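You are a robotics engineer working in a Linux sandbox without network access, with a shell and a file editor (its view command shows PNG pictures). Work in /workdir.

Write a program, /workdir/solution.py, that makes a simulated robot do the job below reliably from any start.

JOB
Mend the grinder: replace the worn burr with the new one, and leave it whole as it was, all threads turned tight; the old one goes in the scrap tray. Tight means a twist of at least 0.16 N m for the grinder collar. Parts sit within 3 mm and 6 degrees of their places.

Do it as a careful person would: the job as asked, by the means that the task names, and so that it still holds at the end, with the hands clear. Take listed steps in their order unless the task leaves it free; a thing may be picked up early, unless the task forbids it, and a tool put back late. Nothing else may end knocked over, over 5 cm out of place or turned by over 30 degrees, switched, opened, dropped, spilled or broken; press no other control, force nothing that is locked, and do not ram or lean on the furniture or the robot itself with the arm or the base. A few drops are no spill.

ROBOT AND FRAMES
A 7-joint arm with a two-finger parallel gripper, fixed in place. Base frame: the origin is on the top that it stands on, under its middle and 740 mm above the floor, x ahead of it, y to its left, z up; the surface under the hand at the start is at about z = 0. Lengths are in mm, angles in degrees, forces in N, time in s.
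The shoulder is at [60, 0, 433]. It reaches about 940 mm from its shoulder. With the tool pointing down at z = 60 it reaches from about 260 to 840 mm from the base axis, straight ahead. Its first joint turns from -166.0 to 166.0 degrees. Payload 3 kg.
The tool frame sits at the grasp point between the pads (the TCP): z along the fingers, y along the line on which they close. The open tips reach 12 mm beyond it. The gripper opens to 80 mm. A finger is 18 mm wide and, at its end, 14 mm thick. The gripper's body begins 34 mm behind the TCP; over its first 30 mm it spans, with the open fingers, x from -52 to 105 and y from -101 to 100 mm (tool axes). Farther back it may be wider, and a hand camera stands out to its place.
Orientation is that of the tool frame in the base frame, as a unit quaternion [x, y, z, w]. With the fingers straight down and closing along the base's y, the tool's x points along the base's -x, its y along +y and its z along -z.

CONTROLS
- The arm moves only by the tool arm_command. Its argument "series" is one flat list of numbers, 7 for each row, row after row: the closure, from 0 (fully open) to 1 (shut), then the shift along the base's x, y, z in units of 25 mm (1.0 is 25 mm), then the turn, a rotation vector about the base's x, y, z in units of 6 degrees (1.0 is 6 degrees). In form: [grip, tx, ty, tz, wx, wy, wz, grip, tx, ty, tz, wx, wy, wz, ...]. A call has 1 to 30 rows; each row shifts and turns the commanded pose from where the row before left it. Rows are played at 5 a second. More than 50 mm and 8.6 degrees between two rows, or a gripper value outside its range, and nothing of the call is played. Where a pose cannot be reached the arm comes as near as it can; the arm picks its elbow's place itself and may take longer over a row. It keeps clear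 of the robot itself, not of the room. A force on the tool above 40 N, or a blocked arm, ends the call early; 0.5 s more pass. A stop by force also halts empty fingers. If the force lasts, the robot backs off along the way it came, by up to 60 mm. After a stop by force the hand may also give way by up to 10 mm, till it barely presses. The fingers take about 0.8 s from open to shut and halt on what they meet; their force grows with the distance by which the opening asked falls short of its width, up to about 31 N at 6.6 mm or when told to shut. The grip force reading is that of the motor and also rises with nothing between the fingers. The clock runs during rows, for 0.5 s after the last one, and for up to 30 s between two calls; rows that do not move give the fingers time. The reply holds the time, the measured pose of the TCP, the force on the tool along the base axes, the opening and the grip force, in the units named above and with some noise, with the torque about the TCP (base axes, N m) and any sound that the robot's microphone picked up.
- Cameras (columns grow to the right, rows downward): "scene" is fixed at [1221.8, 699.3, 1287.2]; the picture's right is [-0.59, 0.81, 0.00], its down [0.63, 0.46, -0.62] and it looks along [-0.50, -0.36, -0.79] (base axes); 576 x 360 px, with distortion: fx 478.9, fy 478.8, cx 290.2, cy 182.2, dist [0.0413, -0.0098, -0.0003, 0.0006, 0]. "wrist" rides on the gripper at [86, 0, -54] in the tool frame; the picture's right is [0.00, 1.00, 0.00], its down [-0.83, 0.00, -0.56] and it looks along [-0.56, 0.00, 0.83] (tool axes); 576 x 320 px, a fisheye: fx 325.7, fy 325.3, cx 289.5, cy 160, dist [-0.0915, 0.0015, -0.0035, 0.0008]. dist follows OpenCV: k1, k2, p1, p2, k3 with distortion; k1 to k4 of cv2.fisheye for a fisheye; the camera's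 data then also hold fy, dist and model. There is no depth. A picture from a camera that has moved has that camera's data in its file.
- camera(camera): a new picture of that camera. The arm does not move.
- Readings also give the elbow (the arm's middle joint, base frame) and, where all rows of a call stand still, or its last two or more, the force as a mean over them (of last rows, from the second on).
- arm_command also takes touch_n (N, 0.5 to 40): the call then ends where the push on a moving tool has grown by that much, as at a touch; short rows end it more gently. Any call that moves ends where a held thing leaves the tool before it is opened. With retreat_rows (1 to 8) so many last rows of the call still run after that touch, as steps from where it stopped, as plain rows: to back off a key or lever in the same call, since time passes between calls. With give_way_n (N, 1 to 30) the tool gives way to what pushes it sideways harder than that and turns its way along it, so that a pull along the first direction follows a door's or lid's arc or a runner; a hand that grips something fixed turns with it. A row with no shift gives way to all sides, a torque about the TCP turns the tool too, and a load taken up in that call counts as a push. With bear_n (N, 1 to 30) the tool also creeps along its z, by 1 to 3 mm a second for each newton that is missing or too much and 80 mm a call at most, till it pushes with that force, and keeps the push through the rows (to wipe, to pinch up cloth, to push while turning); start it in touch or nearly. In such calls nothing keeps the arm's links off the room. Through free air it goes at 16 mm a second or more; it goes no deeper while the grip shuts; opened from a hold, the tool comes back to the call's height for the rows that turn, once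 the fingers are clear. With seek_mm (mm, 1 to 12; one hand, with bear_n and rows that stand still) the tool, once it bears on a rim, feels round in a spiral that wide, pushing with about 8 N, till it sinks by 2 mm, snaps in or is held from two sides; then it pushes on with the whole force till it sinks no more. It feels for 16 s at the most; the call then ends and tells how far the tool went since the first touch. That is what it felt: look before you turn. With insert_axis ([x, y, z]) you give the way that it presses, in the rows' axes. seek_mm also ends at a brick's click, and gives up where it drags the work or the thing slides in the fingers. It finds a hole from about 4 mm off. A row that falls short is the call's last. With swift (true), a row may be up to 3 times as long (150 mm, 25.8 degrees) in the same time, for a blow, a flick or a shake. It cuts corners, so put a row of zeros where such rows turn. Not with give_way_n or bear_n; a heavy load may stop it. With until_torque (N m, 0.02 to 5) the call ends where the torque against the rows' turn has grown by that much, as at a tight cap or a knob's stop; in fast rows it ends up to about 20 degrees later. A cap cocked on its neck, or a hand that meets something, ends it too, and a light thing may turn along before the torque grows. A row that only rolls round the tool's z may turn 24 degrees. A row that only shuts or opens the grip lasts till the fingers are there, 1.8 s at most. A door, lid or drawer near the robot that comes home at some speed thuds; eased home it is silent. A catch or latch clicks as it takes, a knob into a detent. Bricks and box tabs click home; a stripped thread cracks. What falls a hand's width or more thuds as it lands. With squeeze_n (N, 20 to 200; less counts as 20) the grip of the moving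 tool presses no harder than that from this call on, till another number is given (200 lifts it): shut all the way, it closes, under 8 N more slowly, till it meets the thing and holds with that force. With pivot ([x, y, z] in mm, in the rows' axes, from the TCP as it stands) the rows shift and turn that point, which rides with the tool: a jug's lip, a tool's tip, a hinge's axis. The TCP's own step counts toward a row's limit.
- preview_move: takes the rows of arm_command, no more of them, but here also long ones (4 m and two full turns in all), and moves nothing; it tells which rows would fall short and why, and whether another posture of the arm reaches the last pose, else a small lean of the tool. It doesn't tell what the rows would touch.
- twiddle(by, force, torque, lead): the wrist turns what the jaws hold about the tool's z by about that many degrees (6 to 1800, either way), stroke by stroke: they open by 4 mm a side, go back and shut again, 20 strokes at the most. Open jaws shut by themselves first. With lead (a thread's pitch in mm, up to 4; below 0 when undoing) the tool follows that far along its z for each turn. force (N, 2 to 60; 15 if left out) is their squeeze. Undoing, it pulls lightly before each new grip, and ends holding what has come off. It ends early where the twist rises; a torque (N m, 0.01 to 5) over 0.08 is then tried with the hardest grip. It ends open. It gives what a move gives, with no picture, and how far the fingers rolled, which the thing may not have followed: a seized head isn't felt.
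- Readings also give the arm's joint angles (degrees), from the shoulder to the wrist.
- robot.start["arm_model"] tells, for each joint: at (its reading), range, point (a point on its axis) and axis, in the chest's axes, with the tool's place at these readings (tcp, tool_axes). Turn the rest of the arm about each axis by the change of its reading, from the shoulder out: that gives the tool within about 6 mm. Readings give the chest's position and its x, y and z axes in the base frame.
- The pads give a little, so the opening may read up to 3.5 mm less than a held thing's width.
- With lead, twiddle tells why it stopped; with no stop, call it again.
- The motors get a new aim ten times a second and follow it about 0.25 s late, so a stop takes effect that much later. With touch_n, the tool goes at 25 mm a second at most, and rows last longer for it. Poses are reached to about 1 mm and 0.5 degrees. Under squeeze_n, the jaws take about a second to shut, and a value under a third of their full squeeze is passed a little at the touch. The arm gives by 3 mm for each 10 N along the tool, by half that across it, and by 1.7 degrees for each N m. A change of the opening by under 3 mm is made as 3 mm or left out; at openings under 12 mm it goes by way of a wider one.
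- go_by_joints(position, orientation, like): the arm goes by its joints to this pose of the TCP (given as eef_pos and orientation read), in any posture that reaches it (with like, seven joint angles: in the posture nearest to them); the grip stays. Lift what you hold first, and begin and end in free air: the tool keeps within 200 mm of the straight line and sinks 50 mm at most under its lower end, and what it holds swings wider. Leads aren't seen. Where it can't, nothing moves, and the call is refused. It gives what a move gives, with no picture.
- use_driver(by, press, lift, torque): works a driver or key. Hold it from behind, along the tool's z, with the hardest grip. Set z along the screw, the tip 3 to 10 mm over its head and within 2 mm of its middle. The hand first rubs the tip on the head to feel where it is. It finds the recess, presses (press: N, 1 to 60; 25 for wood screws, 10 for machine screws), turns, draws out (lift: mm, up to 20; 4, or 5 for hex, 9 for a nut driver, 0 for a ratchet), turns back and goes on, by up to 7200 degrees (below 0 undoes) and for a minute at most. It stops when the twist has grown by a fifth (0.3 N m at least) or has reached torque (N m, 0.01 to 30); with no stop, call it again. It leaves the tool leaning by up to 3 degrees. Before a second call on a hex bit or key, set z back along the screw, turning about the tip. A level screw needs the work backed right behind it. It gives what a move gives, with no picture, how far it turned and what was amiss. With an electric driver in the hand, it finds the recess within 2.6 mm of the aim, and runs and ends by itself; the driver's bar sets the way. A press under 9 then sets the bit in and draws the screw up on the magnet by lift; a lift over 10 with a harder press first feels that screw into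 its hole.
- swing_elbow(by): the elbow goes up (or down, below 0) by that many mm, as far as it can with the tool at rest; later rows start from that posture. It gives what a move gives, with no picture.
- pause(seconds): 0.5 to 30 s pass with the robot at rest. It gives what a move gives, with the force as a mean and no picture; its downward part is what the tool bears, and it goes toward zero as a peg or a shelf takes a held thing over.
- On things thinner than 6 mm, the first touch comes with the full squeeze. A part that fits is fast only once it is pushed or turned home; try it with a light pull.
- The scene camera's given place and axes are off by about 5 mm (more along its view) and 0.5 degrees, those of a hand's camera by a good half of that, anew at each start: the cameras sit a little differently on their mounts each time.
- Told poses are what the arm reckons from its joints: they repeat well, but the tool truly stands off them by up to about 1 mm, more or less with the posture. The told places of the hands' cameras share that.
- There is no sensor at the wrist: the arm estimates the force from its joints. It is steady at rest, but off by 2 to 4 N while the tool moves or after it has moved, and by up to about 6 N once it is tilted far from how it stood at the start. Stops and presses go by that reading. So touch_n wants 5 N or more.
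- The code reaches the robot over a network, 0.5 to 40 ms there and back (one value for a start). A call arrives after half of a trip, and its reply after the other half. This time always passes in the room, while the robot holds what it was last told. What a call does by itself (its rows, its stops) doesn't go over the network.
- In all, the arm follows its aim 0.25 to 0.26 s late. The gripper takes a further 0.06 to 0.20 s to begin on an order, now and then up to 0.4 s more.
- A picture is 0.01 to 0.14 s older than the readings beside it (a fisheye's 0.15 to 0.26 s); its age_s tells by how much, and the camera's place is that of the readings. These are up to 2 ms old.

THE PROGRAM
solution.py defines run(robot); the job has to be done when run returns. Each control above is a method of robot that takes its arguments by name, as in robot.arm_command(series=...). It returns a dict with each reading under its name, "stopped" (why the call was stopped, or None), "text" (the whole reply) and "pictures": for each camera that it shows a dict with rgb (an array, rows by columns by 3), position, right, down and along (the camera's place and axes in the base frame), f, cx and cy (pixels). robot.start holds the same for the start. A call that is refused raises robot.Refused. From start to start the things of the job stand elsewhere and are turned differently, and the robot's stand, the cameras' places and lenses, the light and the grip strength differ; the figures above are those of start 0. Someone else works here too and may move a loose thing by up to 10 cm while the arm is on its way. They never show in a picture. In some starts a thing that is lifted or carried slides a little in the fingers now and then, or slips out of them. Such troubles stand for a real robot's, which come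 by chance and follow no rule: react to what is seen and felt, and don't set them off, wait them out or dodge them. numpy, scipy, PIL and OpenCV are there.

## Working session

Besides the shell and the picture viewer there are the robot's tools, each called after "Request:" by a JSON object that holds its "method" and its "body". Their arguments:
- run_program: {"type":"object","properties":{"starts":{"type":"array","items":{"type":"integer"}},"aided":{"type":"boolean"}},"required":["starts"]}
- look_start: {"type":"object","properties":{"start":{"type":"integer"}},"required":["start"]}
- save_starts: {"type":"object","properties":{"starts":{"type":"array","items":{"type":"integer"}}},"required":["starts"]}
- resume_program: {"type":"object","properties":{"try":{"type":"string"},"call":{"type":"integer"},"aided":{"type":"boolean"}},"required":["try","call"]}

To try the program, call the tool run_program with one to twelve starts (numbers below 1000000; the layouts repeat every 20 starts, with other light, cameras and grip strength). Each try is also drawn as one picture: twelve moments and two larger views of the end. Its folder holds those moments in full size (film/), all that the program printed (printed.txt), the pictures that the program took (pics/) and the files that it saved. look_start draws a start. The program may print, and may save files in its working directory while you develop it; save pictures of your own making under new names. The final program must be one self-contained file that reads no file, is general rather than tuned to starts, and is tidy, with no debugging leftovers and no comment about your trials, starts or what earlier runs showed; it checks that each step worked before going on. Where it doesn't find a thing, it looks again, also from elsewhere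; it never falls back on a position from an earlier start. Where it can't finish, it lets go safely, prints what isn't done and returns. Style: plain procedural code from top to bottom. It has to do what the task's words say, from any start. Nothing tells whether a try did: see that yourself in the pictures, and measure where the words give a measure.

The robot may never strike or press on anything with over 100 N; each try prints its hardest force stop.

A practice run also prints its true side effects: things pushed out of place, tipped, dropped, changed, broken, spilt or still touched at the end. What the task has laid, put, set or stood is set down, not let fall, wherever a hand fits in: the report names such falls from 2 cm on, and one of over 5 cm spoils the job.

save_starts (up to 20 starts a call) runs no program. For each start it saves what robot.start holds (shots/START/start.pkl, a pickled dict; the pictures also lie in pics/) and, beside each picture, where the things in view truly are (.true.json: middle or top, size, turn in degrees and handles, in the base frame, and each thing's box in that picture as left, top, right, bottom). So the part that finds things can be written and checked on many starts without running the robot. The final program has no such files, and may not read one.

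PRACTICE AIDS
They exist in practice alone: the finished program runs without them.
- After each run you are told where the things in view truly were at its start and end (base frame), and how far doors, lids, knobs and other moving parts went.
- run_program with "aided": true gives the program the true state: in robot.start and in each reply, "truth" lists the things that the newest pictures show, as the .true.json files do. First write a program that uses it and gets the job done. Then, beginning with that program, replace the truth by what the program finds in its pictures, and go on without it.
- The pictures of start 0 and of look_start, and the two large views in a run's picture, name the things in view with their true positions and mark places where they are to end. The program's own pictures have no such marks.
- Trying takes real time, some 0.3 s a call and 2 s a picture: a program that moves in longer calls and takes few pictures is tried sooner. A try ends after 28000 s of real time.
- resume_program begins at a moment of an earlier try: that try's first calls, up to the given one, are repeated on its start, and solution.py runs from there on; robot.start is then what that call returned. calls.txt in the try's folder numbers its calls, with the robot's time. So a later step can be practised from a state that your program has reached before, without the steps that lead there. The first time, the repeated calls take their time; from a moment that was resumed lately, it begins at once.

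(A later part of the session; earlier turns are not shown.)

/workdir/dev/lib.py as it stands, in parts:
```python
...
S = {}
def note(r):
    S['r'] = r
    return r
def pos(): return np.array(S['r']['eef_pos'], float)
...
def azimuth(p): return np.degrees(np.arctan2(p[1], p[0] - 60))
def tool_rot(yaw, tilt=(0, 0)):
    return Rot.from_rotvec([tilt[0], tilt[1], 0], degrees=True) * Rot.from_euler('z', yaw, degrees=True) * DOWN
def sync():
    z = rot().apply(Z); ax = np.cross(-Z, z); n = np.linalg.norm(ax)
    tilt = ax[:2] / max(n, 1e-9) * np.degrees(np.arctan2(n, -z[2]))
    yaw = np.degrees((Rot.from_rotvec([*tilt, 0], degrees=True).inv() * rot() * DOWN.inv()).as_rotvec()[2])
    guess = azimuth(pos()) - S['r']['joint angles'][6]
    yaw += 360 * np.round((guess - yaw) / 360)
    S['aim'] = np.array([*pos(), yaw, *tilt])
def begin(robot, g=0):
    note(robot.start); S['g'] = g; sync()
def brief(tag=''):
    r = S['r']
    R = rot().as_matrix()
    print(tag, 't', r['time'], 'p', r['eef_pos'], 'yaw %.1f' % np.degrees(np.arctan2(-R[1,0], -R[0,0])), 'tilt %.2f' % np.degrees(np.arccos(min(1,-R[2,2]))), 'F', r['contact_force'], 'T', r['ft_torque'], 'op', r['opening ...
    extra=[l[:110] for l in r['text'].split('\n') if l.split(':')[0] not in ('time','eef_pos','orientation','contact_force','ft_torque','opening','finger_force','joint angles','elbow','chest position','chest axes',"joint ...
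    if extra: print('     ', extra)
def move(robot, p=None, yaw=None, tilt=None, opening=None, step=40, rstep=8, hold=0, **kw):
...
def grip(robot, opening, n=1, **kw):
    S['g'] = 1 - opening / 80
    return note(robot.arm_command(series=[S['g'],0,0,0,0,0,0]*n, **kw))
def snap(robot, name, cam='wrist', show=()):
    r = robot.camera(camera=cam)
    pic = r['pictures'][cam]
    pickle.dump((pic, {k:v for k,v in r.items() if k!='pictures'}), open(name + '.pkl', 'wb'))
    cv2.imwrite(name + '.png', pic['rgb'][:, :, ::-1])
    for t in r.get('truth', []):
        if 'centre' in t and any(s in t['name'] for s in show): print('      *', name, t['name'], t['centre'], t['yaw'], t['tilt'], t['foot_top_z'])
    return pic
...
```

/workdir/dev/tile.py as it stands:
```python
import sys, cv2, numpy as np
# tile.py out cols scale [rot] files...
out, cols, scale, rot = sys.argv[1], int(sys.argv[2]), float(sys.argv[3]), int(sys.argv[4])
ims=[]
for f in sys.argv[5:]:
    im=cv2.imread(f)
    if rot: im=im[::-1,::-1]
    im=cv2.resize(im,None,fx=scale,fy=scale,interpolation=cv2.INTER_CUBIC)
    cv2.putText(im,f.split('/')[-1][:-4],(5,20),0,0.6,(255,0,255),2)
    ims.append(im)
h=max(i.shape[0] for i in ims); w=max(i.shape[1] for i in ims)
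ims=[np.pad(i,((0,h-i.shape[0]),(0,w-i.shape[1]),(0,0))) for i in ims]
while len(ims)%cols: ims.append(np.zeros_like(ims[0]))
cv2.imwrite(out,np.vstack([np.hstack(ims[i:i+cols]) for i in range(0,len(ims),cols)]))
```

```bash
cd /workdir && cat runs/012_start8/printed.txt | cut -c1-150
```

```text
burr (0, 0) above [ 0.2 -1. ] ends [6.000e-01 1.000e-01 1.338e+02] [-0.3, -3.4, -0.2]
burr (1, 0) above [ 0.9 -0.4] ends [  1.   -0.4 133.6] [1.6, -1.7, 0.8]
burr (2, 0) above [ 2.  -0.1] ends [  1.5  -0.4 145.9] [-1.0, -3.6, 1.5]
burr (3, 0) above [2.7 0.3] ends [  2.8   0.6 147.1] [0.7, -2.5, 2.4]
burr (4, 0) above [ 4.3 -0.3] ends [  4.6   0.7 147.1] [0.3, -4.5, -0.6]
burr (0, -1) above [ 0.  -1.8] ends [ -0.2  -1.6 145. ] [-0.1, -3.2, -2.1]
burr (0, -2) above [ 0.  -1.9] ends [  0.3  -1.7 133.8] [0.2, -2.2, -0.7]
burr (0, -3) above [-0.5 -3.7] ends [ 1.000e-01 -3.100e+00  1.467e+02] [0.8, -1.8, 0.3]
burr (0, -4) above [-0.8 -4.2] ends [ -0.6  -4.3 146.9] [0.1, -1.9, 1.8]
      * d new burr [480.0, 90.0, 117.0] -59.0 0 [105.0, 129.0]
ring (0, 0) above [ 0.  -0.7] ends [  0.2  -0.2 138.8] [-0.6, -2.7, 0.0]
ring (1, 0) above [0.8 0.4] ends [  0.9   0.4 138.6] [-0.3, -1.9, 2.9]
ring (2, 0) above [ 1.2 -0.4] ends [  1.8   0.  142. ] [0.4, -2.7, 1.7]
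ring (3, 0) above [ 3.1 -0.4] ends [ 3.400e+00 -1.000e-01  1.433e+02] [-0.7, -1.1, 0.9]
ring (4, 0) above [ 3.3 -0.3] ends [  3.9   0.2 143.6] [-0.9, -2.1, 0.4]
ring (0, -1) above [-0.3 -1.7] ends [-1.000e-01 -1.800e+00  1.386e+02] [-0.7, -3.8, 0.3]
ring (0, -2) above [-0.2 -1.6] ends [ -0.6  -1.9 138.4] [-0.5, -2.9, 0.9]
ring (0, -3) above [ 0.3 -2.3] ends [  0.2  -2.4 138.4] [-0.2, -2.6, 0.1]
ring (0, -4) above [ 0.4 -4.4] ends [  0.2  -3.1 141.7] [0.4, -0.4, 1.0]
      * g pressure ring [480.0, 89.0, 132.0] 0.0 0 [124.0, 140.0]
collar (0, 0) above [-0.2  0.2] ends [  0.5  -0.5 146.9] [1.4, -2.9, -0.8]
collar (1, 0) above [0.1 0.2] ends [  0.    0.3 150.1] [1.4, -1.8, -0.2]
collar (2, 0) above [2.5 0.5] ends [  2.6   0.3 151.5] [1.3, -2.0, 1.0]
collar (3, 0) above [2.7 0.6] ends [3.700e+00 1.000e-01 1.517e+02] [0.4, -2.6, 1.3]
collar (4, 0) above [ 2.8 -0.4] ends [ 3.100e+00 -1.000e-01  1.513e+02] [1.3, -3.2, 0.6]
collar (0, -1) above [ 0.5 -1.2] ends [  0.2  -0.9 149.2] [2.2, -1.6, 0.1]
collar (0, -2) above [-0.1 -2.3] ends [  0.4  -0.6 147.6] [0.4, 1.2, -1.1]
collar (0, -3) above [-0.1 -4.3] ends [  0.2  -5.1 151.4] [1.9, -2.4, 1.5]
collar (0, -4) above [ 0.  -3.6] ends [ -0.4  -3.6 151.4] [1.2, -2.9, 1.3]
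      * j grinder collar [480.0, 91.0, 142.0] 60.0 1 [119.0, 166.0]
tw t 548.8 p [478.7, 90.8, 148.5] yaw 50.1 tilt 0.36 F [2.0, -2.9, 0.0] T [0.31, 0.18, 0.0] op 0.0 ff 28.4
      ['heard: thud', 'fingers rolled: 130.0', 'strokes: 2', 'stopped: the grip shut on nothing']
      * k0 grinder collar [351.0, -24.0, 24.0] 39.0 180 [0.0, 47.0]
tw t 550.9 p [478.7, 90.8, 148.5] yaw 50.1 tilt 0.36 F [1.9, -2.8, -0.2] T [0.31, 0.17, 0.0] op 0.0 ff 27.8
      ['fingers rolled: 0.0', 'strokes: 0', 'stopped: the jaws are shut, and hold nothing']
      * k1 grinder collar [351.0, -24.0, 24.0] 39.0 180 [0.0, 47.0]
tw t 553.0 p [478.7, 90.8, 148.5] yaw 50.1 tilt 0.36 F [2.2, -2.7, -0.2] T [0.3, 0.2, -0.01] op 0.0 ff 27.8
      ['fingers rolled: 0.0', 'strokes: 0', 'stopped: the jaws are shut, and hold nothing']
      * k2 grinder collar [351.0, -24.0, 24.0] 39.0 180 [0.0, 47.0]
hopper t 562.3 p [623.2, 365.4, 81.6] yaw -0.2 tilt 0.36 F [-0.1, -3.1, 1.7] T [0.3, 0.09, -0.07] op 3.2 ff 36.1
      * l bean hopper [480.0, 91.0, 222.0] -1.0 1 [178.0, 267.0]
      * l hopper lid [719.0, 200.0, 15.0] 0.0 0 [0.0, 29.0]
hopper (0, 0) above [0.2 0.6] ends [2.000e-01 8.000e-01 2.186e+02] [-0.2, -2.7, -0.5]
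hopper (1, 0) above [0.7 0.6] ends [  1.4   0.7 218.9] [-0.4, -2.8, 0.9]
hopper (2, 0) above [2.3 0.1] ends [  2.6   0.5 219.5] [1.7, -1.2, 1.0]
hopper (3, 0) above [3.1 0.7] ends [  3.2   0.5 219.2] [-0.5, -3.1, -0.7]
hopper (4, 0) above [4.2 0.8] ends [  4.3   1.1 219.5] [1.2, -2.5, -0.7]
hopper (0, -1) above [0.1 0.1] ends [  0.3   0.3 220. ] [1.0, -3.1, -0.4]
hopper (0, -2) above [ 0.4 -1.2] ends [  0.4  -1.5 220. ] [-1.1, -1.8, -1.7]
hopper (0, -3) above [ 0.  -2.1] ends [  0.   -2.1 219.9] [-0.1, -1.6, -1.0]
hopper (0, -4) above [ 0.5 -3.2] ends [  0.   -3.2 220.1] [0.6, -3.2, -1.3]
      * m bean hopper [480.0, 91.0, 179.0] -1.0 1 [134.0, 224.0]
      * m hopper lid [719.0, 200.0, 15.0] 0.0 0 [0.0, 29.0]
lid t 627.9 p [718.8, 200.8, 27.0] yaw -0.1 tilt 0.11 F [-1.2, -1.9, 1.1] T [0.26, -0.23, -0.02] op 20.9 ff 35.8
lid (0, 0) above [0.4 0.6] ends [  0.3   0.4 245. ] [0.0, -3.1, 0.9]
lid (1, 0) above [1.3 1.1] ends [  1.    0.7 245.2] [2.2, -2.5, -0.5]
lid (2, 0) above [2. 1.] ends [  1.8   0.6 245.1] [-0.2, -1.8, -0.3]
lid (3, 0) above [3.  0.6] ends [  3.    0.8 245.1] [1.1, -1.8, -0.6]
lid (4, 0) above [4.5 1.1] ends [  4.4   1.  245.3] [3.4, -2.7, 0.1]
lid (0, -1) above [0.1 0. ] ends [-1.000e-01 -1.000e-01  2.454e+02] [0.5, -1.5, -0.2]
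lid (0, -2) above [ 0.4 -1.1] ends [  0.4  -1.1 245.1] [1.9, -3.0, 0.4]
lid (0, -3) above [ 0.  -1.8] ends [  0.   -1.9 245.2] [1.1, -2.5, 0.2]
lid (0, -4) above [-0.4 -3. ] ends [ 2.000e-01 -3.300e+00  2.452e+02] [2.0, -3.2, 0.6]
      * n bean hopper [-12.0, -606.0, -705.0] 52.0 68 [-780.0, -631.0]
      * n hopper lid [480.0, 91.0, 137.0] 1.0 0 [122.0, 151.0]
```

```bash
cd /workdir && cat > dev/e9.py <<'E'
def probe(robot, name, G, hi, lo, offs, seat):
    for dx, dy in offs:
        C = G + [dx, dy, 0]
        move(robot, C + hi*Z, 0, step=10, hold=1)
        r = move(robot, C + lo*Z, step=2, touch_n=6)
        p1 = pos()
        if p1[2] > seat + 1.5:
            t0 = r['time']
            r = note(robot.arm_command(series=[1,0,0,0,0,0,0]*3, bear_n=8, seek_mm=5)); sync()
            print(name, (dx, dy), 'touch', (p1-G).round(1).tolist(), 'seek', (pos()-G).round(1).tolist(), r['contact_force'], 'dt %.1f' % (r['time']-t0), r['stopped'], r['text'].split('\n')[-1][:200])
        else:
            print(name, (dx, dy), 'in at once', (p1-G).round(1).tolist())
        move(robot, pos()*[1,1,0] + hi*Z, step=5)
def run(robot):
    begin(robot, 0)
    G = np.array([480., 90, 0])
    offs = [(2,0),(3,0),(0,-3),(-2,2)]
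    B = np.array([347., 76, 0])
    move(robot, G + 200*Z, 0); move(robot, B + 200*Z)
    move(robot, B + 60*Z); move(robot, B + 28.5*Z, step=5, touch_n=6)
    grip(robot, 0)
    move(robot, B + 190*Z, step=25); move(robot, G + 190*Z, step=25)
    probe(robot, 'burr', G, 154, 128, offs, 133.7); snap(robot, 'c', show=['new'])
    move(robot, G + 154*Z);move(robot, G + 125*Z, step=2, touch_n=6); snap(robot, 'd', show=['new'])
    if pos()[2] > 135: return
    grip(robot, 70); move(robot, G + 200*Z, step=20)
    B = np.array([500., 260, 0])
    move(robot, B + 200*Z); move(robot, B + 50*Z); move(robot, B + 15*Z, step=5, touch_n=6)
    grip(robot, 0)
    move(robot, B + 190*Z, step=25); move(robot, G + 190*Z, step=25)
    probe(robot, 'ring', G, 150, 133, offs, 138.6)
    move(robot, G + 150*Z);move(robot, G + 130*Z, step=2, touch_n=6); snap(robot, 'g', show=['ring'])
    if pos()[2] > 140: return
    grip(robot, 80); move(robot, G + 200*Z, step=20)
    B = np.array([610., 170, 0])
    move(robot, B + 200*Z); move(robot, B + 70*Z); move(robot, B + 32*Z, step=5, touch_n=6)
    grip(robot, 0)
    move(robot, B + 200*Z, step=25); move(robot, G + 200*Z, step=25)
    probe(robot, 'collar', G, 177, 140, [(1,0),(0,1),(-1,-1)]+offs, 146.8); snap(robot, 'j', show=['collar','ring','body'])
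E
cat dev/lib.py dev/e9.py > solution.py
```

```text
(no output)
```

Request:
{"method": "resume_program", "body": {"try": "runs/009_start8", "call": 120, "aided": true}}

```text
start 8: the program ran to its end; ended at 403 s after 27 calls; force stops 0; side effects: mill burr is still touched; picture: runs/013_start8/film.png
truly, at the start (base frame, mm): new burr middle [347.0, 76.0, 12.0], turned -59.0 degrees; bean hopper middle [480.0, 90.0, 187.0], turned 0.0 degrees; hopper lid middle [480.0, 90.0, 239.0], turned 0.0 degrees; grinder collar middle [480.0, 90.0, 133.0], turned 0.0 degrees; scrap tray top [710.0, 30.0, 4.0], turned 0.0 degrees; grinder body middle [480.0, 62.0, 64.0], turned 0.0 degrees
truly, at the end (base frame, mm): new burr middle [478.0, 91.0, 129.0], turned -59.0 degrees; pressure ring middle [500.0, 260.0, 8.0], turned 0.0 degrees; bean hopper middle [623.0, 321.0, 44.0], turned 0.0 degrees; hopper lid middle [719.0, 200.0, 15.0], turned 0.0 degrees; grinder collar middle [610.0, 170.0, 24.0], turned 63.0 degrees; worn burr middle [711.0, 30.0, 16.0], turned 0.0 degrees; scrap tray top [710.0, 30.0, 4.0], turned 0.0 degrees; grinder body middle [480.0, 62.0, 64.0], turned 0.0 degrees; scrap tray middle [710.0, 30.0, 14.0], turned 0.0 degrees; leaflet middle [130.0, 363.0, 133.0], turned 4.0 degrees
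burr (2, 0) touch [1.7, -0.3, 146.0] seek [1.5, -0.8, 133.2] [-1.4, -2.5, 0.9] dt 3.2 stopped in row 3: it sank and bears again, or is held from two sides; the commanded pose is now the measured one stopped in row 3: it sank and bears again, or is held from two sides; the commanded pose is now the measured one
burr (3, 0) touch [2.2, 0.4, 146.5] seek [0.3, -0.3, 132.9] [0.0, -2.6, 0.4] dt 3.7 stopped in row 3: it sank and bears again, or is held from two sides; the commanded pose is now the measured one stopped in row 3: it sank and bears again, or is held from two sides; the commanded pose is now the measured one
burr (0, -3) touch [0.0, -3.0, 146.1] seek [1.4, -1.1, 132.4] [0.1, -3.0, 2.7] dt 3.3 stopped in row 3: it sank and bears again, or is held from two sides; the commanded pose is now the measured one stopped in row 3: it sank and bears again, or is held from two sides; the commanded pose is now the measured one
burr (-2, 2) touch [-1.5, 2.1, 146.4] seek [3.7, -0.5, 140.8] [1.7, -2.4, -0.2] dt 7.4 stopped in row 3: it sank and bears again, or is held from two sides; the commanded pose is now the measured one stopped in row 3: it sank and bears again, or is held from two sides; the commanded pose is now the measured one
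      * c new burr [481.0, 90.0, 139.0] -59.0 17 [119.0, 159.0]
      * d new burr [478.0, 91.0, 129.0] -59.0 13 [111.0, 148.0]
```

```bash
cd /workdir && cat runs/013_start8/printed.txt | cut -c1-330
```

```text
burr (2, 0) touch [1.7, -0.3, 146.0] seek [1.5, -0.8, 133.2] [-1.4, -2.5, 0.9] dt 3.2 stopped in row 3: it sank and bears again, or is held from two sides; the commanded pose is now the measured one stopped in row 3: it sank and bears again, or is held from two sides; the commanded pose is now the measured one
burr (3, 0) touch [2.2, 0.4, 146.5] seek [0.3, -0.3, 132.9] [0.0, -2.6, 0.4] dt 3.7 stopped in row 3: it sank and bears again, or is held from two sides; the commanded pose is now the measured one stopped in row 3: it sank and bears again, or is held from two sides; the commanded pose is now the measured one
burr (0, -3) touch [0.0, -3.0, 146.1] seek [1.4, -1.1, 132.4] [0.1, -3.0, 2.7] dt 3.3 stopped in row 3: it sank and bears again, or is held from two sides; the commanded pose is now the measured one stopped in row 3: it sank and bears again, or is held from two sides; the commanded pose is now the measured one
burr (-2, 2) touch [-1.5, 2.1, 146.4] seek [3.7, -0.5, 140.8] [1.7, -2.4, -0.2] dt 7.4 stopped in row 3: it sank and bears again, or is held from two sides; the commanded pose is now the measured one stopped in row 3: it sank and bears again, or is held from two sides; the commanded pose is now the measured one
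      * c new burr [481.0, 90.0, 139.0] -59.0 17 [119.0, 159.0]
      * d new burr [478.0, 91.0, 129.0] -59.0 13 [111.0, 148.0]
```

```bash
cd /workdir && grep -n twiddle runs/012_start8/calls.txt; cat > dev/e10.py <<'E'
def run(robot):
    begin(robot, 1)
    G = np.array([480., 90, 0])
    brief('start'); snap(robot, 'a', show=['collar','ring','new','body'])
    for i in range(8):
        note(robot.twiddle(by=20, force=30, lead=2, torque=0.4)); brief('tw'); snap(robot, f'k{i}', show=['collar','ring','body'])
        if S['r']['opening'] < 40: break
E
cat dev/lib.py dev/e10.py > solution.py
```

```text
50:50 72.7 s twiddle
52:52 91.5 s twiddle
54:54 120.2 s twiddle
56:56 149.0 s twiddle
58:58 170.3 s twiddle
60:60 184.5 s twiddle
62:62 205.8 s twiddle
64:64 219.8 s twiddle
66:66 241.4 s twiddle
68:68 255.2 s twiddle
70:70 276.5 s twiddle
72:72 290.5 s twiddle
234:234 548.8 s twiddle
236:236 550.9 s twiddle
238:238 553.0 s twiddle
```

Request:
{"method": "resume_program", "body": {"try": "runs/012_start8", "call": 233, "aided": true}}

```text
start 8: the program ran to its end; ended at 575 s after 17 calls; force stops 0; side effects: none; picture: runs/014_start8/film.png
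truly, at the start (base frame, mm): new burr middle [347.0, 76.0, 12.0], turned -59.0 degrees; bean hopper middle [480.0, 90.0, 187.0], turned 0.0 degrees; hopper lid middle [480.0, 90.0, 239.0], turned 0.0 degrees; grinder collar middle [480.0, 90.0, 133.0], turned 0.0 degrees; scrap tray top [710.0, 30.0, 4.0], turned 0.0 degrees; grinder body middle [480.0, 62.0, 64.0], turned 0.0 degrees
truly, at the end (base frame, mm): pressure ring middle [477.0, 90.0, 132.0], turned 0.0 degrees; bean hopper middle [623.0, 321.0, 44.0], turned 0.0 degrees; hopper lid middle [719.0, 200.0, 15.0], turned 0.0 degrees; grinder collar middle [476.0, 88.0, 138.0], turned -102.0 degrees; worn burr middle [711.0, 30.0, 16.0], turned 0.0 degrees; scrap tray top [710.0, 30.0, 4.0], turned 0.0 degrees; grinder body middle [476.0, 61.0, 64.0], turned 2.0 degrees; scrap tray middle [710.0, 30.0, 14.0], turned 0.0 degrees; leaflet middle [130.0, 363.0, 133.0], turned 4.0 degrees
0, 128.0]
tw t 535.6 p [478.8, 86.8, 152.2] yaw -39.6 tilt 0.36 F [-0.8, -2.3, -1.0] T [0.25, -0.17, -0.02] op 72.4 ff 0.1
      ['fingers rolled: 20.0', 'strokes: 1']
      * k1 pressure ring [477.0, 90.0, 132.0] 0.0 0 [124.0, 140.0]
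      * k1 grinder collar [476.0, 88.0, 138.0] 20.0 0 [115.0, 162.0]
      * k1 grinder body [476.0, 61.0, 64.0] 2.0 0 [0.0, 128.0]
tw t 541.0 p [477.9, 86.1, 152.6] yaw -60.0 tilt 0.47 F [0.8, -3.7, 0.7] T [0.34, 0.0, -0.02] op 72.2 ff 0.0
      ['fingers rolled: 20.0', 'strokes: 1']
      * k2 pressure ring [477.0, 90.0, 132.0] 0.0 0 [124.0, 140.0]
      * k2 grinder collar [476.0, 88.0, 138.0] -1.0 0 [115.0, 162.0]
      * k2 grinder body [476.0, 61.0, 64.0] 2.0 0 [0.0, 128.0]
tw t 546.5 p [477.2, 85.4, 152.3] yaw -79.9 tilt 0.67 F [0.9, -3.9, 0.3] T [0.49, -0.05, -0.04] op 72.2 ff 0.1
      ['fingers rolled: 20.0', 'strokes: 1']
      * k3 pressure ring [477.0, 90.0, 132.0] 0.0 0 [124.0, 140.0]
      * k3 grinder collar [476.0, 88.0, 138.0] -21.0 0 [115.0, 162.0]
      * k3 grinder body [476.0, 61.0, 64.0] 2.0 0 [0.0, 128.0]
tw t 551.7 p [476.1, 84.9, 152.6] yaw -100.1 tilt 0.36 F [0.5, -1.4, -0.4] T [0.24, 0.0, -0.04] op 72.2 ff 0.0
      ['fingers rolled: 20.0', 'strokes: 1']
      * k4 pressure ring [477.0, 90.0, 132.0] 0.0 0 [124.0, 140.0]
      * k4 grinder collar [476.0, 88.0, 138.0] -42.0 0 [115.0, 162.0]
      * k4 grinder body [476.0, 61.0, 64.0] 2.0 0 [0.0, 128.0]
tw t 557.0 p [475.2, 85.1, 152.2] yaw -120.0 tilt 0.47 F [1.4, -2.0, -1.5] T [0.2, 0.08, -0.06] op 72.2 ff 0.1
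      ['fingers rolled: 20.0', 'strokes: 1']
      * k5 pressure ring [477.0, 90.0, 132.0] 0.0 0 [124.0, 140.0]
      * k5 grinder collar [476.0, 88.0, 138.0] -62.0 0 [114.0, 161.0]
      * k5 grinder body [476.0, 61.0, 64.0] 2.0 0 [0.0, 128.0]
tw t 569.3 p [477.0, 86.7, 152.4] yaw -84.7 tilt 0.41 F [0.7, -3.1, -0.8] T [0.3, -0.03, 0.07] op 72.0 ff 0.0
      ['fingers rolled: 20.0', 'strokes: 1']
      * k6 pressure ring [477.0, 90.0, 132.0] 0.0 0 [124.0, 140.0]
      * k6 grinder collar [476.0, 88.0, 138.0] -81.0 0 [114.0, 161.0]
      * k6 grinder body [476.0, 61.0, 64.0] 2.0 0 [0.0, 128.0]
tw t 574.8 p [475.6, 86.9, 152.1] yaw -104.8 tilt 0.41 F [1.4, -3.2, 0.1] T [0.42, 0.12, -0.14] op 72.9 ff 0.1
      ['fingers rolled: 20.0', 'strokes: 1']
      * k7 pressure ring [477.0, 90.0, 132.0] 0.0 0 [124.0, 140.0]
      * k7 grinder collar [476.0, 88.0, 138.0] -102.0 0 [114.0, 161.0]
      * k7 grinder body [476.0, 61.0, 64.0] 2.0 0 [0.0, 128.0]
```

```bash
cd /workdir && d=runs/014_start8; cat $d/printed.txt | cut -c1-150; python3 dev/tile.py pics/t.png 3 1 1 $d/a.png $d/k*.png
```

```text
start t 525.5 p [480.3, 89.9, 151.6] yaw -0.0 tilt 0.26 F [1.8, -1.7, 1.7] T [0.26, 0.18, 0.06] op 57.5 ff 34.4
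      ['taken']
      * a new burr [476.0, 88.0, 117.0] -57.0 0 [105.0, 129.0]
      * a pressure ring [477.0, 89.0, 132.0] 3.0 0 [124.0, 140.0]
      * a grinder collar [480.0, 91.0, 142.0] 60.0 1 [119.0, 166.0]
      * a grinder body [476.0, 61.0, 64.0] 2.0 0 [0.0, 128.0]
tw t 530.1 p [480.2, 90.1, 151.5] yaw -19.7 tilt 0.26 F [1.4, -2.6, -0.3] T [0.34, 0.11, -0.09] op 72.5 ff 0.1
      ['fingers rolled: 20.0', 'strokes: 1']
      * k0 pressure ring [477.0, 90.0, 132.0] 0.0 0 [124.0, 140.0]
      * k0 grinder collar [476.0, 88.0, 139.0] 40.0 0 [115.0, 162.0]
      * k0 grinder body [476.0, 61.0, 64.0] 2.0 0 [0.0, 128.0]
tw t 535.6 p [478.8, 86.8, 152.2] yaw -39.6 tilt 0.36 F [-0.8, -2.3, -1.0] T [0.25, -0.17, -0.02] op 72.4 ff 0.1
      ['fingers rolled: 20.0', 'strokes: 1']
      * k1 pressure ring [477.0, 90.0, 132.0] 0.0 0 [124.0, 140.0]
      * k1 grinder collar [476.0, 88.0, 138.0] 20.0 0 [115.0, 162.0]
      * k1 grinder body [476.0, 61.0, 64.0] 2.0 0 [0.0, 128.0]
tw t 541.0 p [477.9, 86.1, 152.6] yaw -60.0 tilt 0.47 F [0.8, -3.7, 0.7] T [0.34, 0.0, -0.02] op 72.2 ff 0.0
      ['fingers rolled: 20.0', 'strokes: 1']
      * k2 pressure ring [477.0, 90.0, 132.0] 0.0 0 [124.0, 140.0]
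      * k2 grinder collar [476.0, 88.0, 138.0] -1.0 0 [115.0, 162.0]
      * k2 grinder body [476.0, 61.0, 64.0] 2.0 0 [0.0, 128.0]
tw t 546.5 p [477.2, 85.4, 152.3] yaw -79.9 tilt 0.67 F [0.9, -3.9, 0.3] T [0.49, -0.05, -0.04] op 72.2 ff 0.1
      ['fingers rolled: 20.0', 'strokes: 1']
      * k3 pressure ring [477.0, 90.0, 132.0] 0.0 0 [124.0, 140.0]
      * k3 grinder collar [476.0, 88.0, 138.0] -21.0 0 [115.0, 162.0]
      * k3 grinder body [476.0, 61.0, 64.0] 2.0 0 [0.0, 128.0]
tw t 551.7 p [476.1, 84.9, 152.6] yaw -100.1 tilt 0.36 F [0.5, -1.4, -0.4] T [0.24, 0.0, -0.04] op 72.2 ff 0.0
      ['fingers rolled: 20.0', 'strokes: 1']
      * k4 pressure ring [477.0, 90.0, 132.0] 0.0 0 [124.0, 140.0]
      * k4 grinder collar [476.0, 88.0, 138.0] -42.0 0 [115.0, 162.0]
      * k4 grinder body [476.0, 61.0, 64.0] 2.0 0 [0.0, 128.0]
tw t 557.0 p [475.2, 85.1, 152.2] yaw -120.0 tilt 0.47 F [1.4, -2.0, -1.5] T [0.2, 0.08, -0.06] op 72.2 ff 0.1
      ['fingers rolled: 20.0', 'strokes: 1']
      * k5 pressure ring [477.0, 90.0, 132.0] 0.0 0 [124.0, 140.0]
      * k5 grinder collar [476.0, 88.0, 138.0] -62.0 0 [114.0, 161.0]
      * k5 grinder body [476.0, 61.0, 64.0] 2.0 0 [0.0, 128.0]
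tw t 569.3 p [477.0, 86.7, 152.4] yaw -84.7 tilt 0.41 F [0.7, -3.1, -0.8] T [0.3, -0.03, 0.07] op 72.0 ff 0.0
      ['fingers rolled: 20.0', 'strokes: 1']
      * k6 pressure ring [477.0, 90.0, 132.0] 0.0 0 [124.0, 140.0]
      * k6 grinder collar [476.0, 88.0, 138.0] -81.0 0 [114.0, 161.0]
      * k6 grinder body [476.0, 61.0, 64.0] 2.0 0 [0.0, 128.0]
tw t 574.8 p [475.6, 86.9, 152.1] yaw -104.8 tilt 0.41 F [1.4, -3.2, 0.1] T [0.42, 0.12, -0.14] op 72.9 ff 0.1
      ['fingers rolled: 20.0', 'strokes: 1']
      * k7 pressure ring [477.0, 90.0, 132.0] 0.0 0 [124.0, 140.0]
      * k7 grinder collar [476.0, 88.0, 138.0] -102.0 0 [114.0, 161.0]
      * k7 grinder body [476.0, 61.0, 64.0] 2.0 0 [0.0, 128.0]
```

View /workdir/pics/t.png

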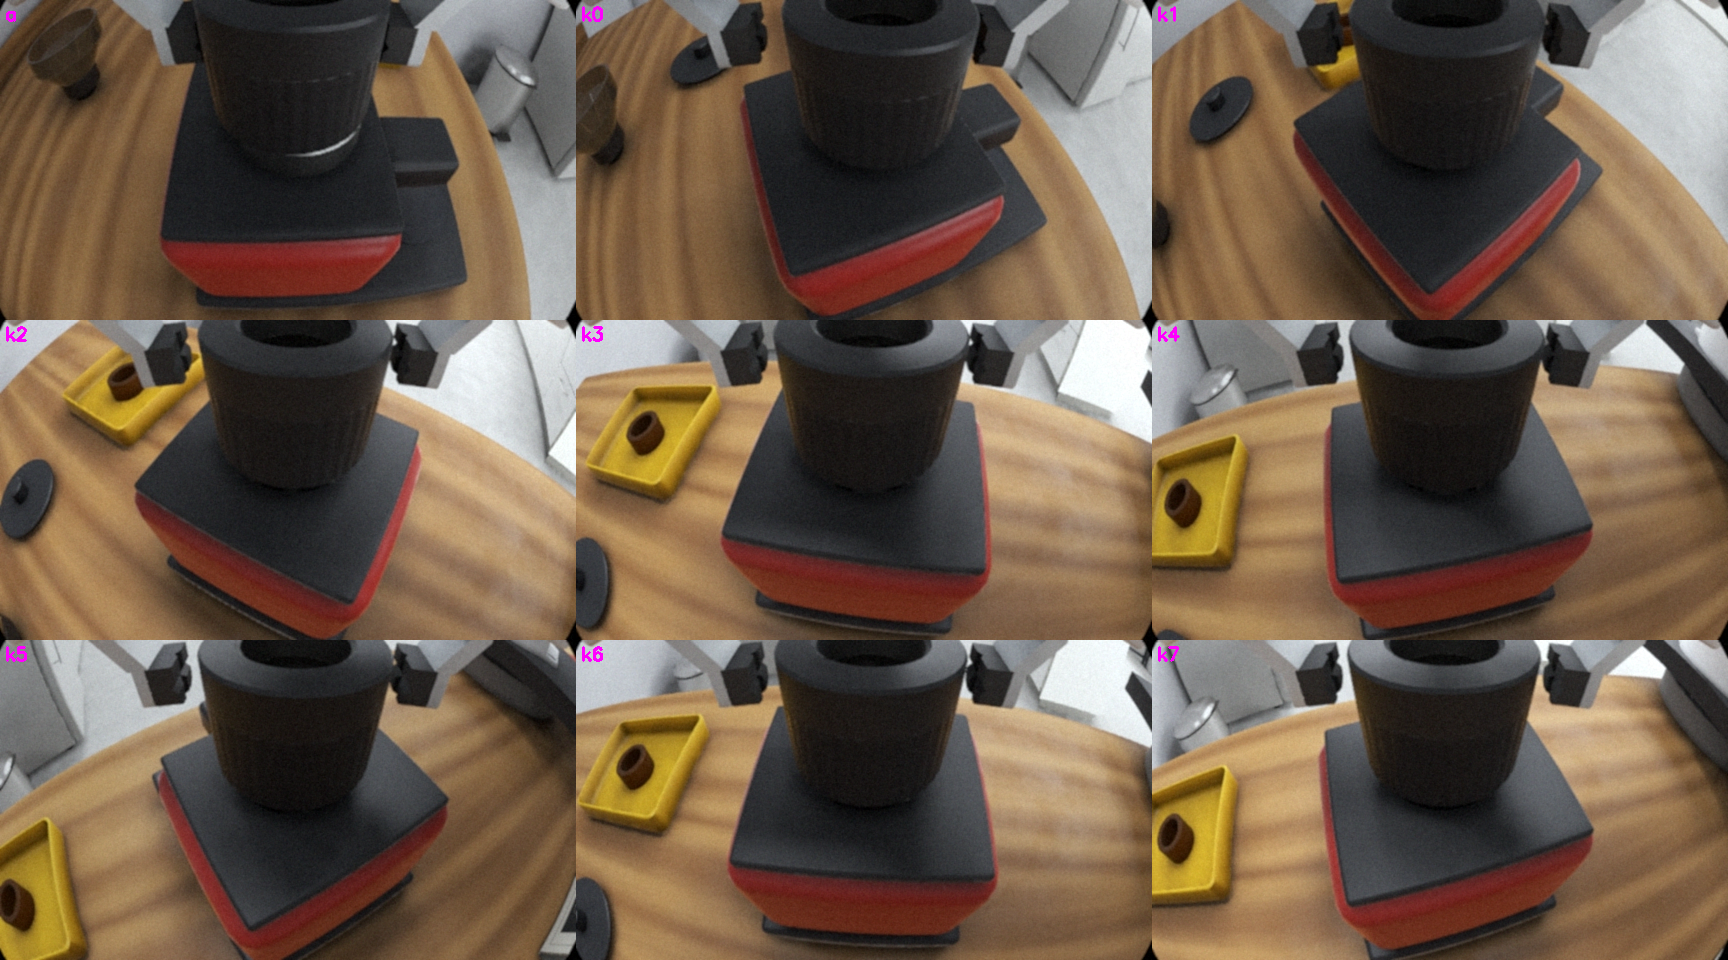

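```bash
cd /workdir && cat > dev/e11.py <<'E'
def preview(robot, pts):
    a = S['aim']; rows = []
    for b in pts:
        b = np.array(b, float)
        k = int(abs(b[3]-a[3])//100)+1
        for i in range(k):
            u = a+(b-a)*i/k; v = a+(b-a)*(i+1)/k
            rows += [S['g'], *((v - u)[:3] / 25), *((tool_rot(v[3], v[4:]) * tool_rot(u[3], u[4:]).inv()).as_rotvec(degrees=True) / 6)]
        a = b
    return robot.preview_move(series=[float(x) for x in rows])
def run(robot):
    begin(robot, 0)
    T = {t['name']: np.array(t['centre']) for t in robot.start['truth'] if 'centre' in t}
    G = T['hopper lid'] * [1,1,0]; B = T['new burr'] * [1,1,0]
    az = azimuth(G)
    move(robot, G + 480*Z, az); brief('high'); print(S['r']['joint angles'])
    for k, y in enumerate([0, 90, 180, -90]):
        move(robot, G + 480*Z, az + y, hold=2); snap(robot, f's{k}'); print(S['r']['joint angles'])
    for k, (y, h) in enumerate([(-90, 300), (-90, 400), (0, 400), (0, 300), (90, 300), (90, 400), (180, 400), (180, 300)]):
        move(robot, G + h*Z, az + y, hold=2); snap(robot, f'c{k}'); print((pos() - S['aim'][:3]).round(2))
    move(robot, G + 320*Z, az)
    for i in range(6):
        goal = G + (310 - 5*i) * Z + [i%2*3, 0, 0]
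        move(robot, goal, step=3); e = [(pos()-goal).round(1).tolist()]
        note(robot.pause(seconds=1)); e.append((pos()-goal).round(1).tolist())
        for j in range(3):
            move(robot, S['aim'][:3] + (goal - pos())); e.append((pos()-goal).round(1).tolist())
        print(e)
    move(robot, G + 320*Z, az)
    azb = azimuth(B)
    for y in range(-90, 181, 30):
        t0 = time.time()
        r = preview(robot, [[*B[:2], 250, azb+y, 0, 0], [*B[:2], 120, azb+y, 0, 0], [*B[:2], 28, azb+y, 0, 0]])
        print(y, round(time.time()-t0,2), r['text'][:330].replace('\n',' | '))
    print(r.keys())
E
cat dev/lib.py dev/e11.py > solution.py
```

```text
(no output)
```

Request:
{"method": "run_program", "body": {"starts": [15], "aided": true}}

```text
start 15: the program ran to its end; ended at 71 s after 68 calls; force stops 0; side effects: none; picture: runs/015_start15/film.png
truly, at the start (base frame, mm): new burr middle [160.0, -173.0, 12.0], turned 43.0 degrees; bean hopper middle [403.0, -276.0, 187.0], turned -45.0 degrees; hopper lid middle [403.0, -276.0, 239.0], turned -45.0 degrees; grinder collar middle [403.0, -276.0, 133.0], turned -45.0 degrees; scrap tray top [523.0, -481.0, 4.0], turned -45.0 degrees; leaflet middle [343.0, 120.0, 133.0], turned -55.0 degrees; grinder body middle [384.0, -295.0, 64.0], turned -45.0 degrees
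truly, at the end (base frame, mm): new burr middle [160.0, -173.0, 12.0], turned 43.0 degrees; bean hopper middle [403.0, -276.0, 187.0], turned -45.0 degrees; hopper lid middle [403.0, -276.0, 239.0], turned -45.0 degrees; grinder collar middle [403.0, -276.0, 133.0], turned -45.0 degrees; scrap tray top [523.0, -481.0, 4.0], turned -45.0 degrees; grinder body middle [384.0, -295.0, 64.0], turned -45.0 degrees; scrap tray middle [523.0, -481.0, 14.0], turned -45.0 degrees
, 0.5, -0.2], [0.7, 0.4, -0.7]]
-90 0.19 would fall short: row 2, 3, 4 (row 2: joint 2, 4 at its end (1 is at the shoulder); short by 65.0 mm and 26.0 degrees; no clear posture reaches the last pose from here)
-60 0.19 would fall short: row 1, 2, 3 (row 1: joint 4 at its end (1 is at the shoulder); short by 68.0 mm and 20.0 degrees; no clear posture reaches the last pose from here; it does with the tool turned by [15.0, 26.0, 0.0] degrees about the base axes)
-30 0.17 would fall short: row 1, 2, 3 (row 1: joint 2, 4 at its end (1 is at the shoulder); short by 65.0 mm and 12.0 degrees; no clear posture reaches the last pose from here; it does with the tool turned by [0.0, 15.0, 0.0] degrees about the base axes)
0 0.16 would fall short: row 1, 2, 3 (row 1: joint 2, 4 at its end (1 is at the shoulder); short by 65.0 mm and 5.0 degrees; no clear posture reaches the last pose from here; it does with the tool turned by [8.0, 29.0, 0.0] degrees about the base axes)
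30 0.17 would fall short: row 1, 2, 3 (row 1: joint 2, 4 at its end (1 is at the shoulder); short by 65.0 mm and 2.0 degrees; no clear posture reaches the last pose from here; it does with the tool turned by [15.0, 26.0, 0.0] degrees about the base axes)
60 0.16 would fall short: row 1, 2, 3 (row 1: joint 2, 4 at its end (1 is at the shoulder); short by 65.0 mm and 9.0 degrees; no clear posture reaches the last pose from here; it does with the tool turned by [-11.0, 11.0, 0.0] degrees about the base axes)
90 0.17 would fall short: row 1, 2, 3 (row 1: joint 4 at its end (1 is at the shoulder); short by 67.0 mm and 17.0 degrees; no clear posture reaches the last pose from here)
120 0.2 would fall short: row 1, 2, 3 (row 1: joint 2, 4 at its end (1 is at the shoulder); short by 65.0 mm and 23.0 degrees; no clear posture reaches the last pose from here; it does with the tool turned by [15.0, 26.0, 0.0] degrees about the base axes)
150 0.25 would fall short: row 2, 3, 4 (row 2: joint 2, 4 at its end (1 is at the shoulder); short by 64.0 mm and 29.0 degrees; no clear posture reaches the last pose from here; it does with the tool turned by [-11.0, 11.0, 0.0] degrees about the base axes)
180 0.22 would fall short: row 2, 3, 4 (row 2: joint 2, 4 at its end (1 is at the shoulder); short by 65.0 mm and 37.0 degrees; no clear posture reaches the last pose from here; it does with the tool turned by [4.0, 14.0, 0.0] degrees about the base axes)
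dict_keys(['stopped', 'text', 'would fall short', 'truth', 'pictures'])
```

```bash
cd /workdir && d=runs/015_start15; head -22 $d/printed.txt | cut -c1-190; python3 dev/tile.py pics/t.png 3 1 1 $d/s?.png $d/c0.png $d/c1.png
```

```text
high t 1.7 p [403.3, -276.8, 479.9] yaw -39.0 tilt 0.34 F [-1.2, -0.6, 1.1] T [0.07, -0.23, 0.02] op 79.9 ff 0.1
[-7.4, -23.5, -28.1, 132.7, -11.3, 68.7, 9.7]
[-7.4, -23.5, -28.0, 132.8, -11.4, 68.6, 9.6]
[9.3, -28.6, -41.9, 132.3, -19.9, 70.9, -73.4]
[28.4, -40.5, -55.1, 131.0, -33.3, 77.5, -152.4]
[-22.8, -21.3, -14.3, 133.1, -5.6, 67.6, 94.5]
[ 0.3 -0.4  0.6]
[-0.2  0.   0.4]
[0.2 0.3 0.3]
[-0.1  0.2  0.4]
[-0.1 -0.2 -0.2]
[-0.1 -0.3  0. ]
[0.3 0.2 0.3]
[ 0.5  0.  -0.2]
[[0.3, -0.5, 0.4], [0.3, -0.5, 0.6], [-0.4, 0.2, 0.8], [-0.6, 0.1, -0.5], [1.0, 0.1, -0.5]]
[[0.5, 0.4, 0.7], [0.3, 0.3, 0.9], [-0.5, -0.3, -0.3], [0.3, 0.3, 0.8], [-0.2, -1.2, -0.5]]
[[0.7, 0.0, 1.1], [0.8, 0.0, 1.1], [-0.2, -0.6, -0.1], [-0.9, 0.3, -0.1], [0.7, -0.1, -0.1]]
[[0.5, -0.5, 1.2], [0.4, -0.5, 1.3], [-0.1, 0.3, -0.3], [-0.1, 0.4, -0.3], [0.7, -0.4, -0.5]]
[[1.0, -0.1, 0.9], [1.1, 0.0, 1.0], [-0.8, 0.1, -0.2], [0.0, -0.2, 0.1], [-0.1, -0.3, 0.1]]
[[0.1, -0.4, 1.3], [-0.1, -0.4, 1.3], [0.0, -0.3, 0.1], [0.3, 0.5, -0.2], [0.7, 0.4, -0.7]]
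-90 0.19 would fall short: row 2, 3, 4 (row 2: joint 2, 4 at its end (1 is at the shoulder); short by 65.0 mm and 26.0 degrees; no clear posture reaches the last pose from here)
-60 0.19 would fall short: row 1, 2, 3 (row 1: joint 4 at its end (1 is at the shoulder); short by 68.0 mm and 20.0 degrees; no clear posture reaches the last pose from here; it does with th
```

View /workdir/pics/t.png

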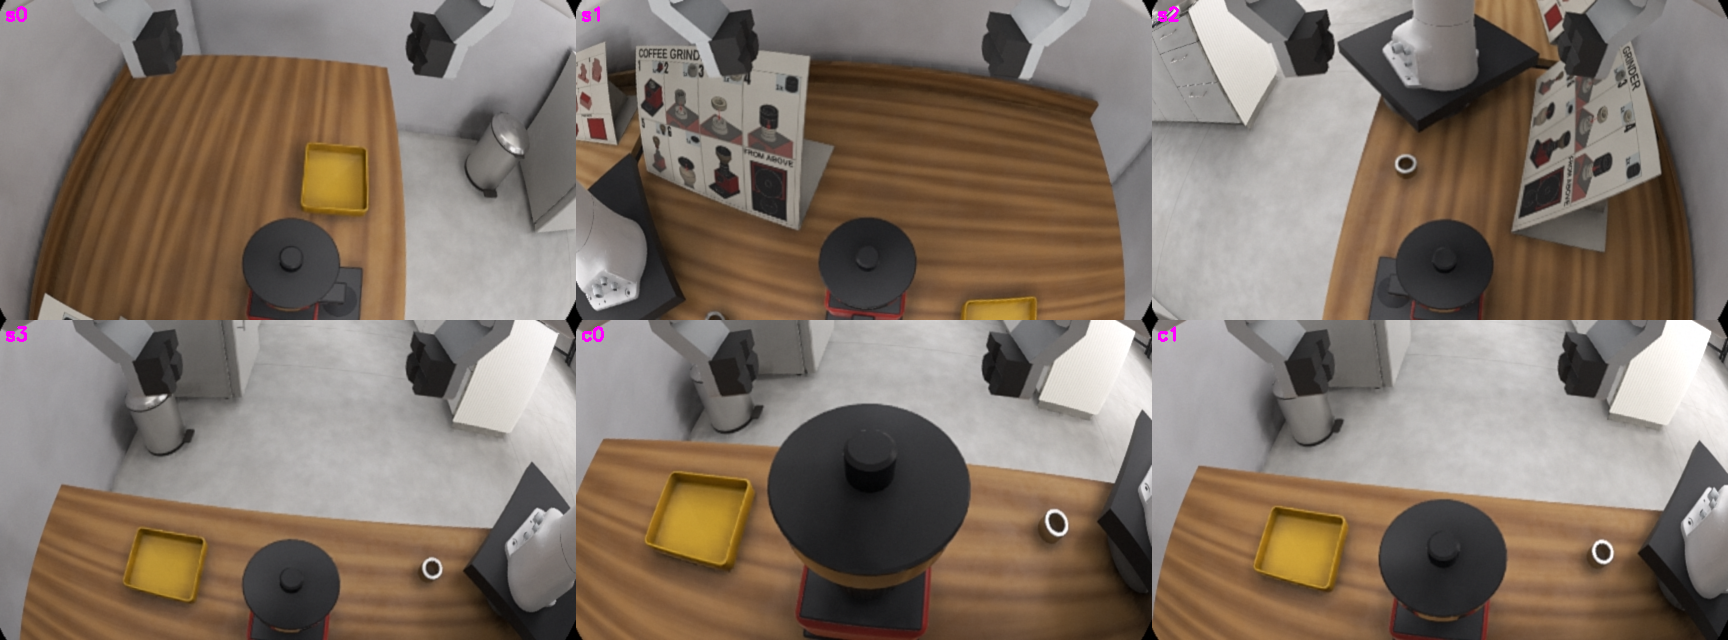

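```bash
cd /workdir && cat > dev/geo.py <<'E'
import numpy as np, cv2, pickle
from scipy.spatial.transform import Rotation as Rot
from scipy.optimize import least_squares
from scipy.ndimage import map_coordinates
Z = np.array([0, 0, 1.])
def load(f):
    pic, r = pickle.load(open(f + '.pkl', 'rb'))
    return pic
def frame(pic, mount=np.zeros(6)):
    A = np.array([pic['right'], pic['down'], pic['along']], float)
    u, _, vt = np.linalg.svd(A); A = u @ vt
    return np.array(pic['position']) + mount[:3] @ A, Rot.from_rotvec(mount[3:6], degrees=True).as_matrix() @ A
def project(pic, P, mount=np.zeros(6)):
    c, A = frame(pic, mount)
    X = (np.asarray(P, float) - c) @ A.T
    k = pic['dist']
    if pic['model'] == 'fisheye':
        rho = np.maximum(np.hypot(X[..., 0], X[..., 1]), 1e-9)
        t = np.arctan2(rho, X[..., 2]); t2 = t * t
        s = t * (1 + t2 * (k[0] + t2 * (k[1] + t2 * (k[2] + t2 * k[3])))) / rho
        x, y = X[..., 0] * s, X[..., 1] * s
    else:
        x, y = X[..., 0] / X[..., 2], X[..., 1] / X[..., 2]
        r2 = x * x + y * y; s = 1 + r2 * (k[0] + r2 * (k[1] + r2 * k[4]))
        x, y = x * s + 2 * k[2] * x * y + k[3] * (r2 + 2 * x * x), y * s + k[2] * (r2 + 2 * y * y) + 2 * k[3] * x * y
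    return np.stack([pic['f'] * x + pic['cx'], pic['fy'] * y + pic['cy']], -1)
def rectify(pic, x0, x1, y0, y1, z, res, mount=np.zeros(6)):
    X, Y = np.meshgrid(np.arange(x0, x1, res), np.arange(y1, y0, -res))
    uv = project(pic, np.stack([X, Y, X * 0 + z], -1), mount).astype(np.float32)
    return cv2.remap(pic['rgb'], uv[..., 0], uv[..., 1], cv2.INTER_CUBIC)
def side(pic, G, w, z0, z1, res, mount=np.zeros(6)):
    c, A = frame(pic, mount); d = (c - G) * [1, 1, 0]; d /= np.linalg.norm(d); t = np.cross(Z, d)
    U, H = np.meshgrid(np.arange(-w, w, res), np.arange(z1, z0, -res))
    uv = project(pic, G + U[..., None] * t + H[..., None] * Z, mount).astype(np.float32)
    return cv2.remap(pic['rgb'], uv[..., 0], uv[..., 1], cv2.INTER_CUBIC)
E
cat > dev/v1.py <<'E'
import sys; sys.path.insert(0,'dev')
from geo import *
pics=[load(f'runs/015_start15/{n}') for n in ['s1','s2']]
ims=[]
for z in (60,100,120):
    a=[rectify(p,-300,400,-350,350,z,1.4) for p in pics]
    im=cv2.addWeighted(a[0],.5,a[1],.5,0)
    im=np.clip(im*1.6,0,255).astype(np.uint8)
    for g in range(-300,401,100):
        cv2.line(im,(int((g+300)/1.4),0),(int((g+300)/1.4),500),(0,255,255) if g else (255,0,0),1)
        cv2.line(im,(0,int((350-g)/1.4)),(500,int((350-g)/1.4)),(0,255,255) if g else (255,0,0),1)
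    ims.append(im)
top=np.hstack(ims)
G=np.array([480.,90,0])
ims=[]
for n in 'de':
    p=load(f'runs/004_start18/{n}')
    im=side(p,G,75,100,260,0.2)
    im=(255*(im/255.)**0.6).astype(np.uint8)
    for z in range(100,261,10):
        cv2.line(im,(0,int((260-z)*5)),(60,int((260-z)*5)),(255,0,0),1); cv2.putText(im,str(z),(0,int((260-z)*5)),0,.5,(255,0,0))
    for u in range(-70,71,10):
        cv2.line(im,(int((u+75)*5),0),(int((u+75)*5),30),(255,0,0),1)
    ims.append(im)
cv2.imwrite('pics/t.png',np.vstack([top,np.hstack(ims)])[:,:,::-1])
E
python3 dev/v1.py
```

```text
Traceback (most recent call last):
  File "/workdir/dev/v1.py", line 25, in <module>
    cv2.imwrite('pics/t.png',np.vstack([top,np.hstack(ims)])[:,:,::-1])
                             ~~~~~~~~~^^^^^^^^^^^^^^^^^^^^^^
ValueError: all the input array dimensions except for the concatenation axis must match exactly, but along dimension 1, the array at index 0 has size 1503 and the array at index 1 has size 1500
```

View /workdir/pics/t.png

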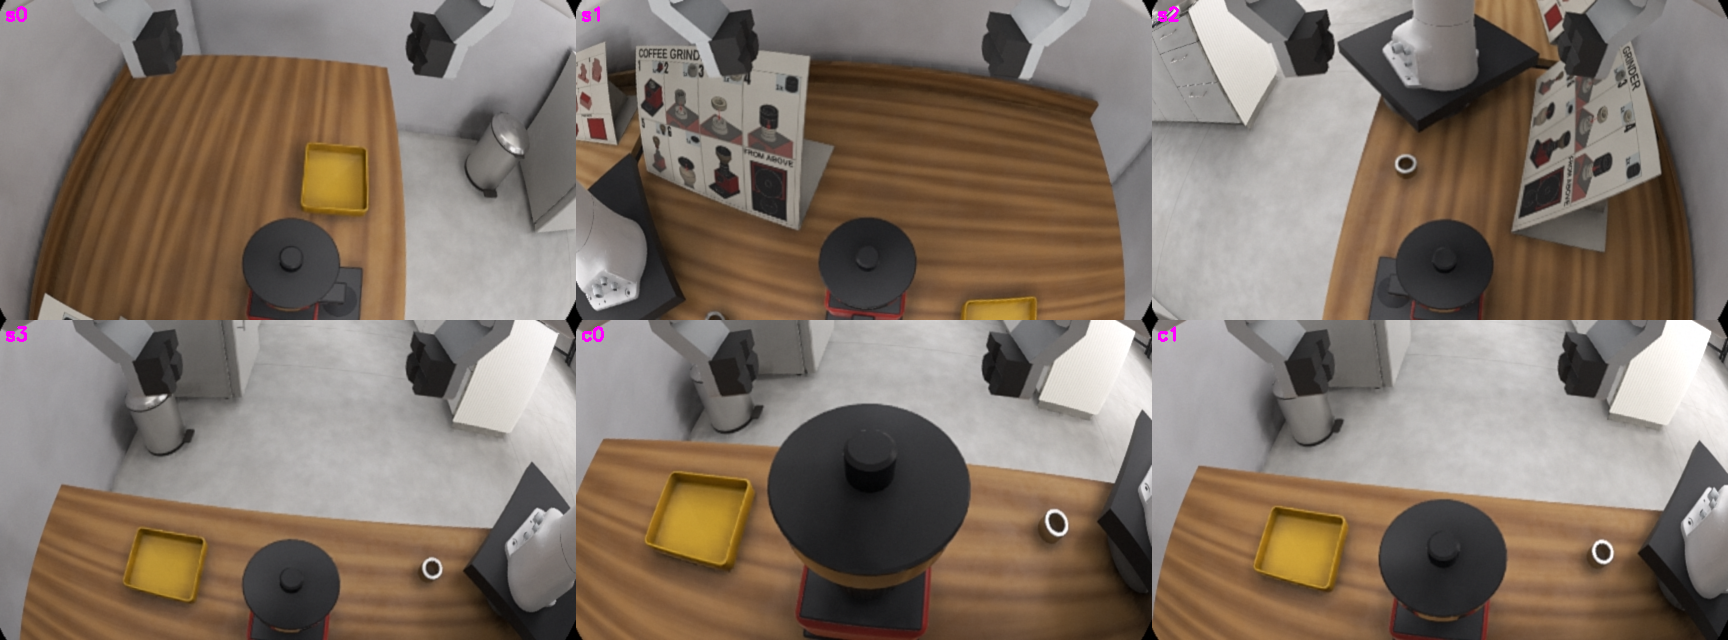

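```bash
cd /workdir && sed -i 's/top=np.hstack(ims)/top=np.hstack(ims)[:,:1500]/' dev/v1.py && python3 dev/v1.py
```

```text
(no output)
```

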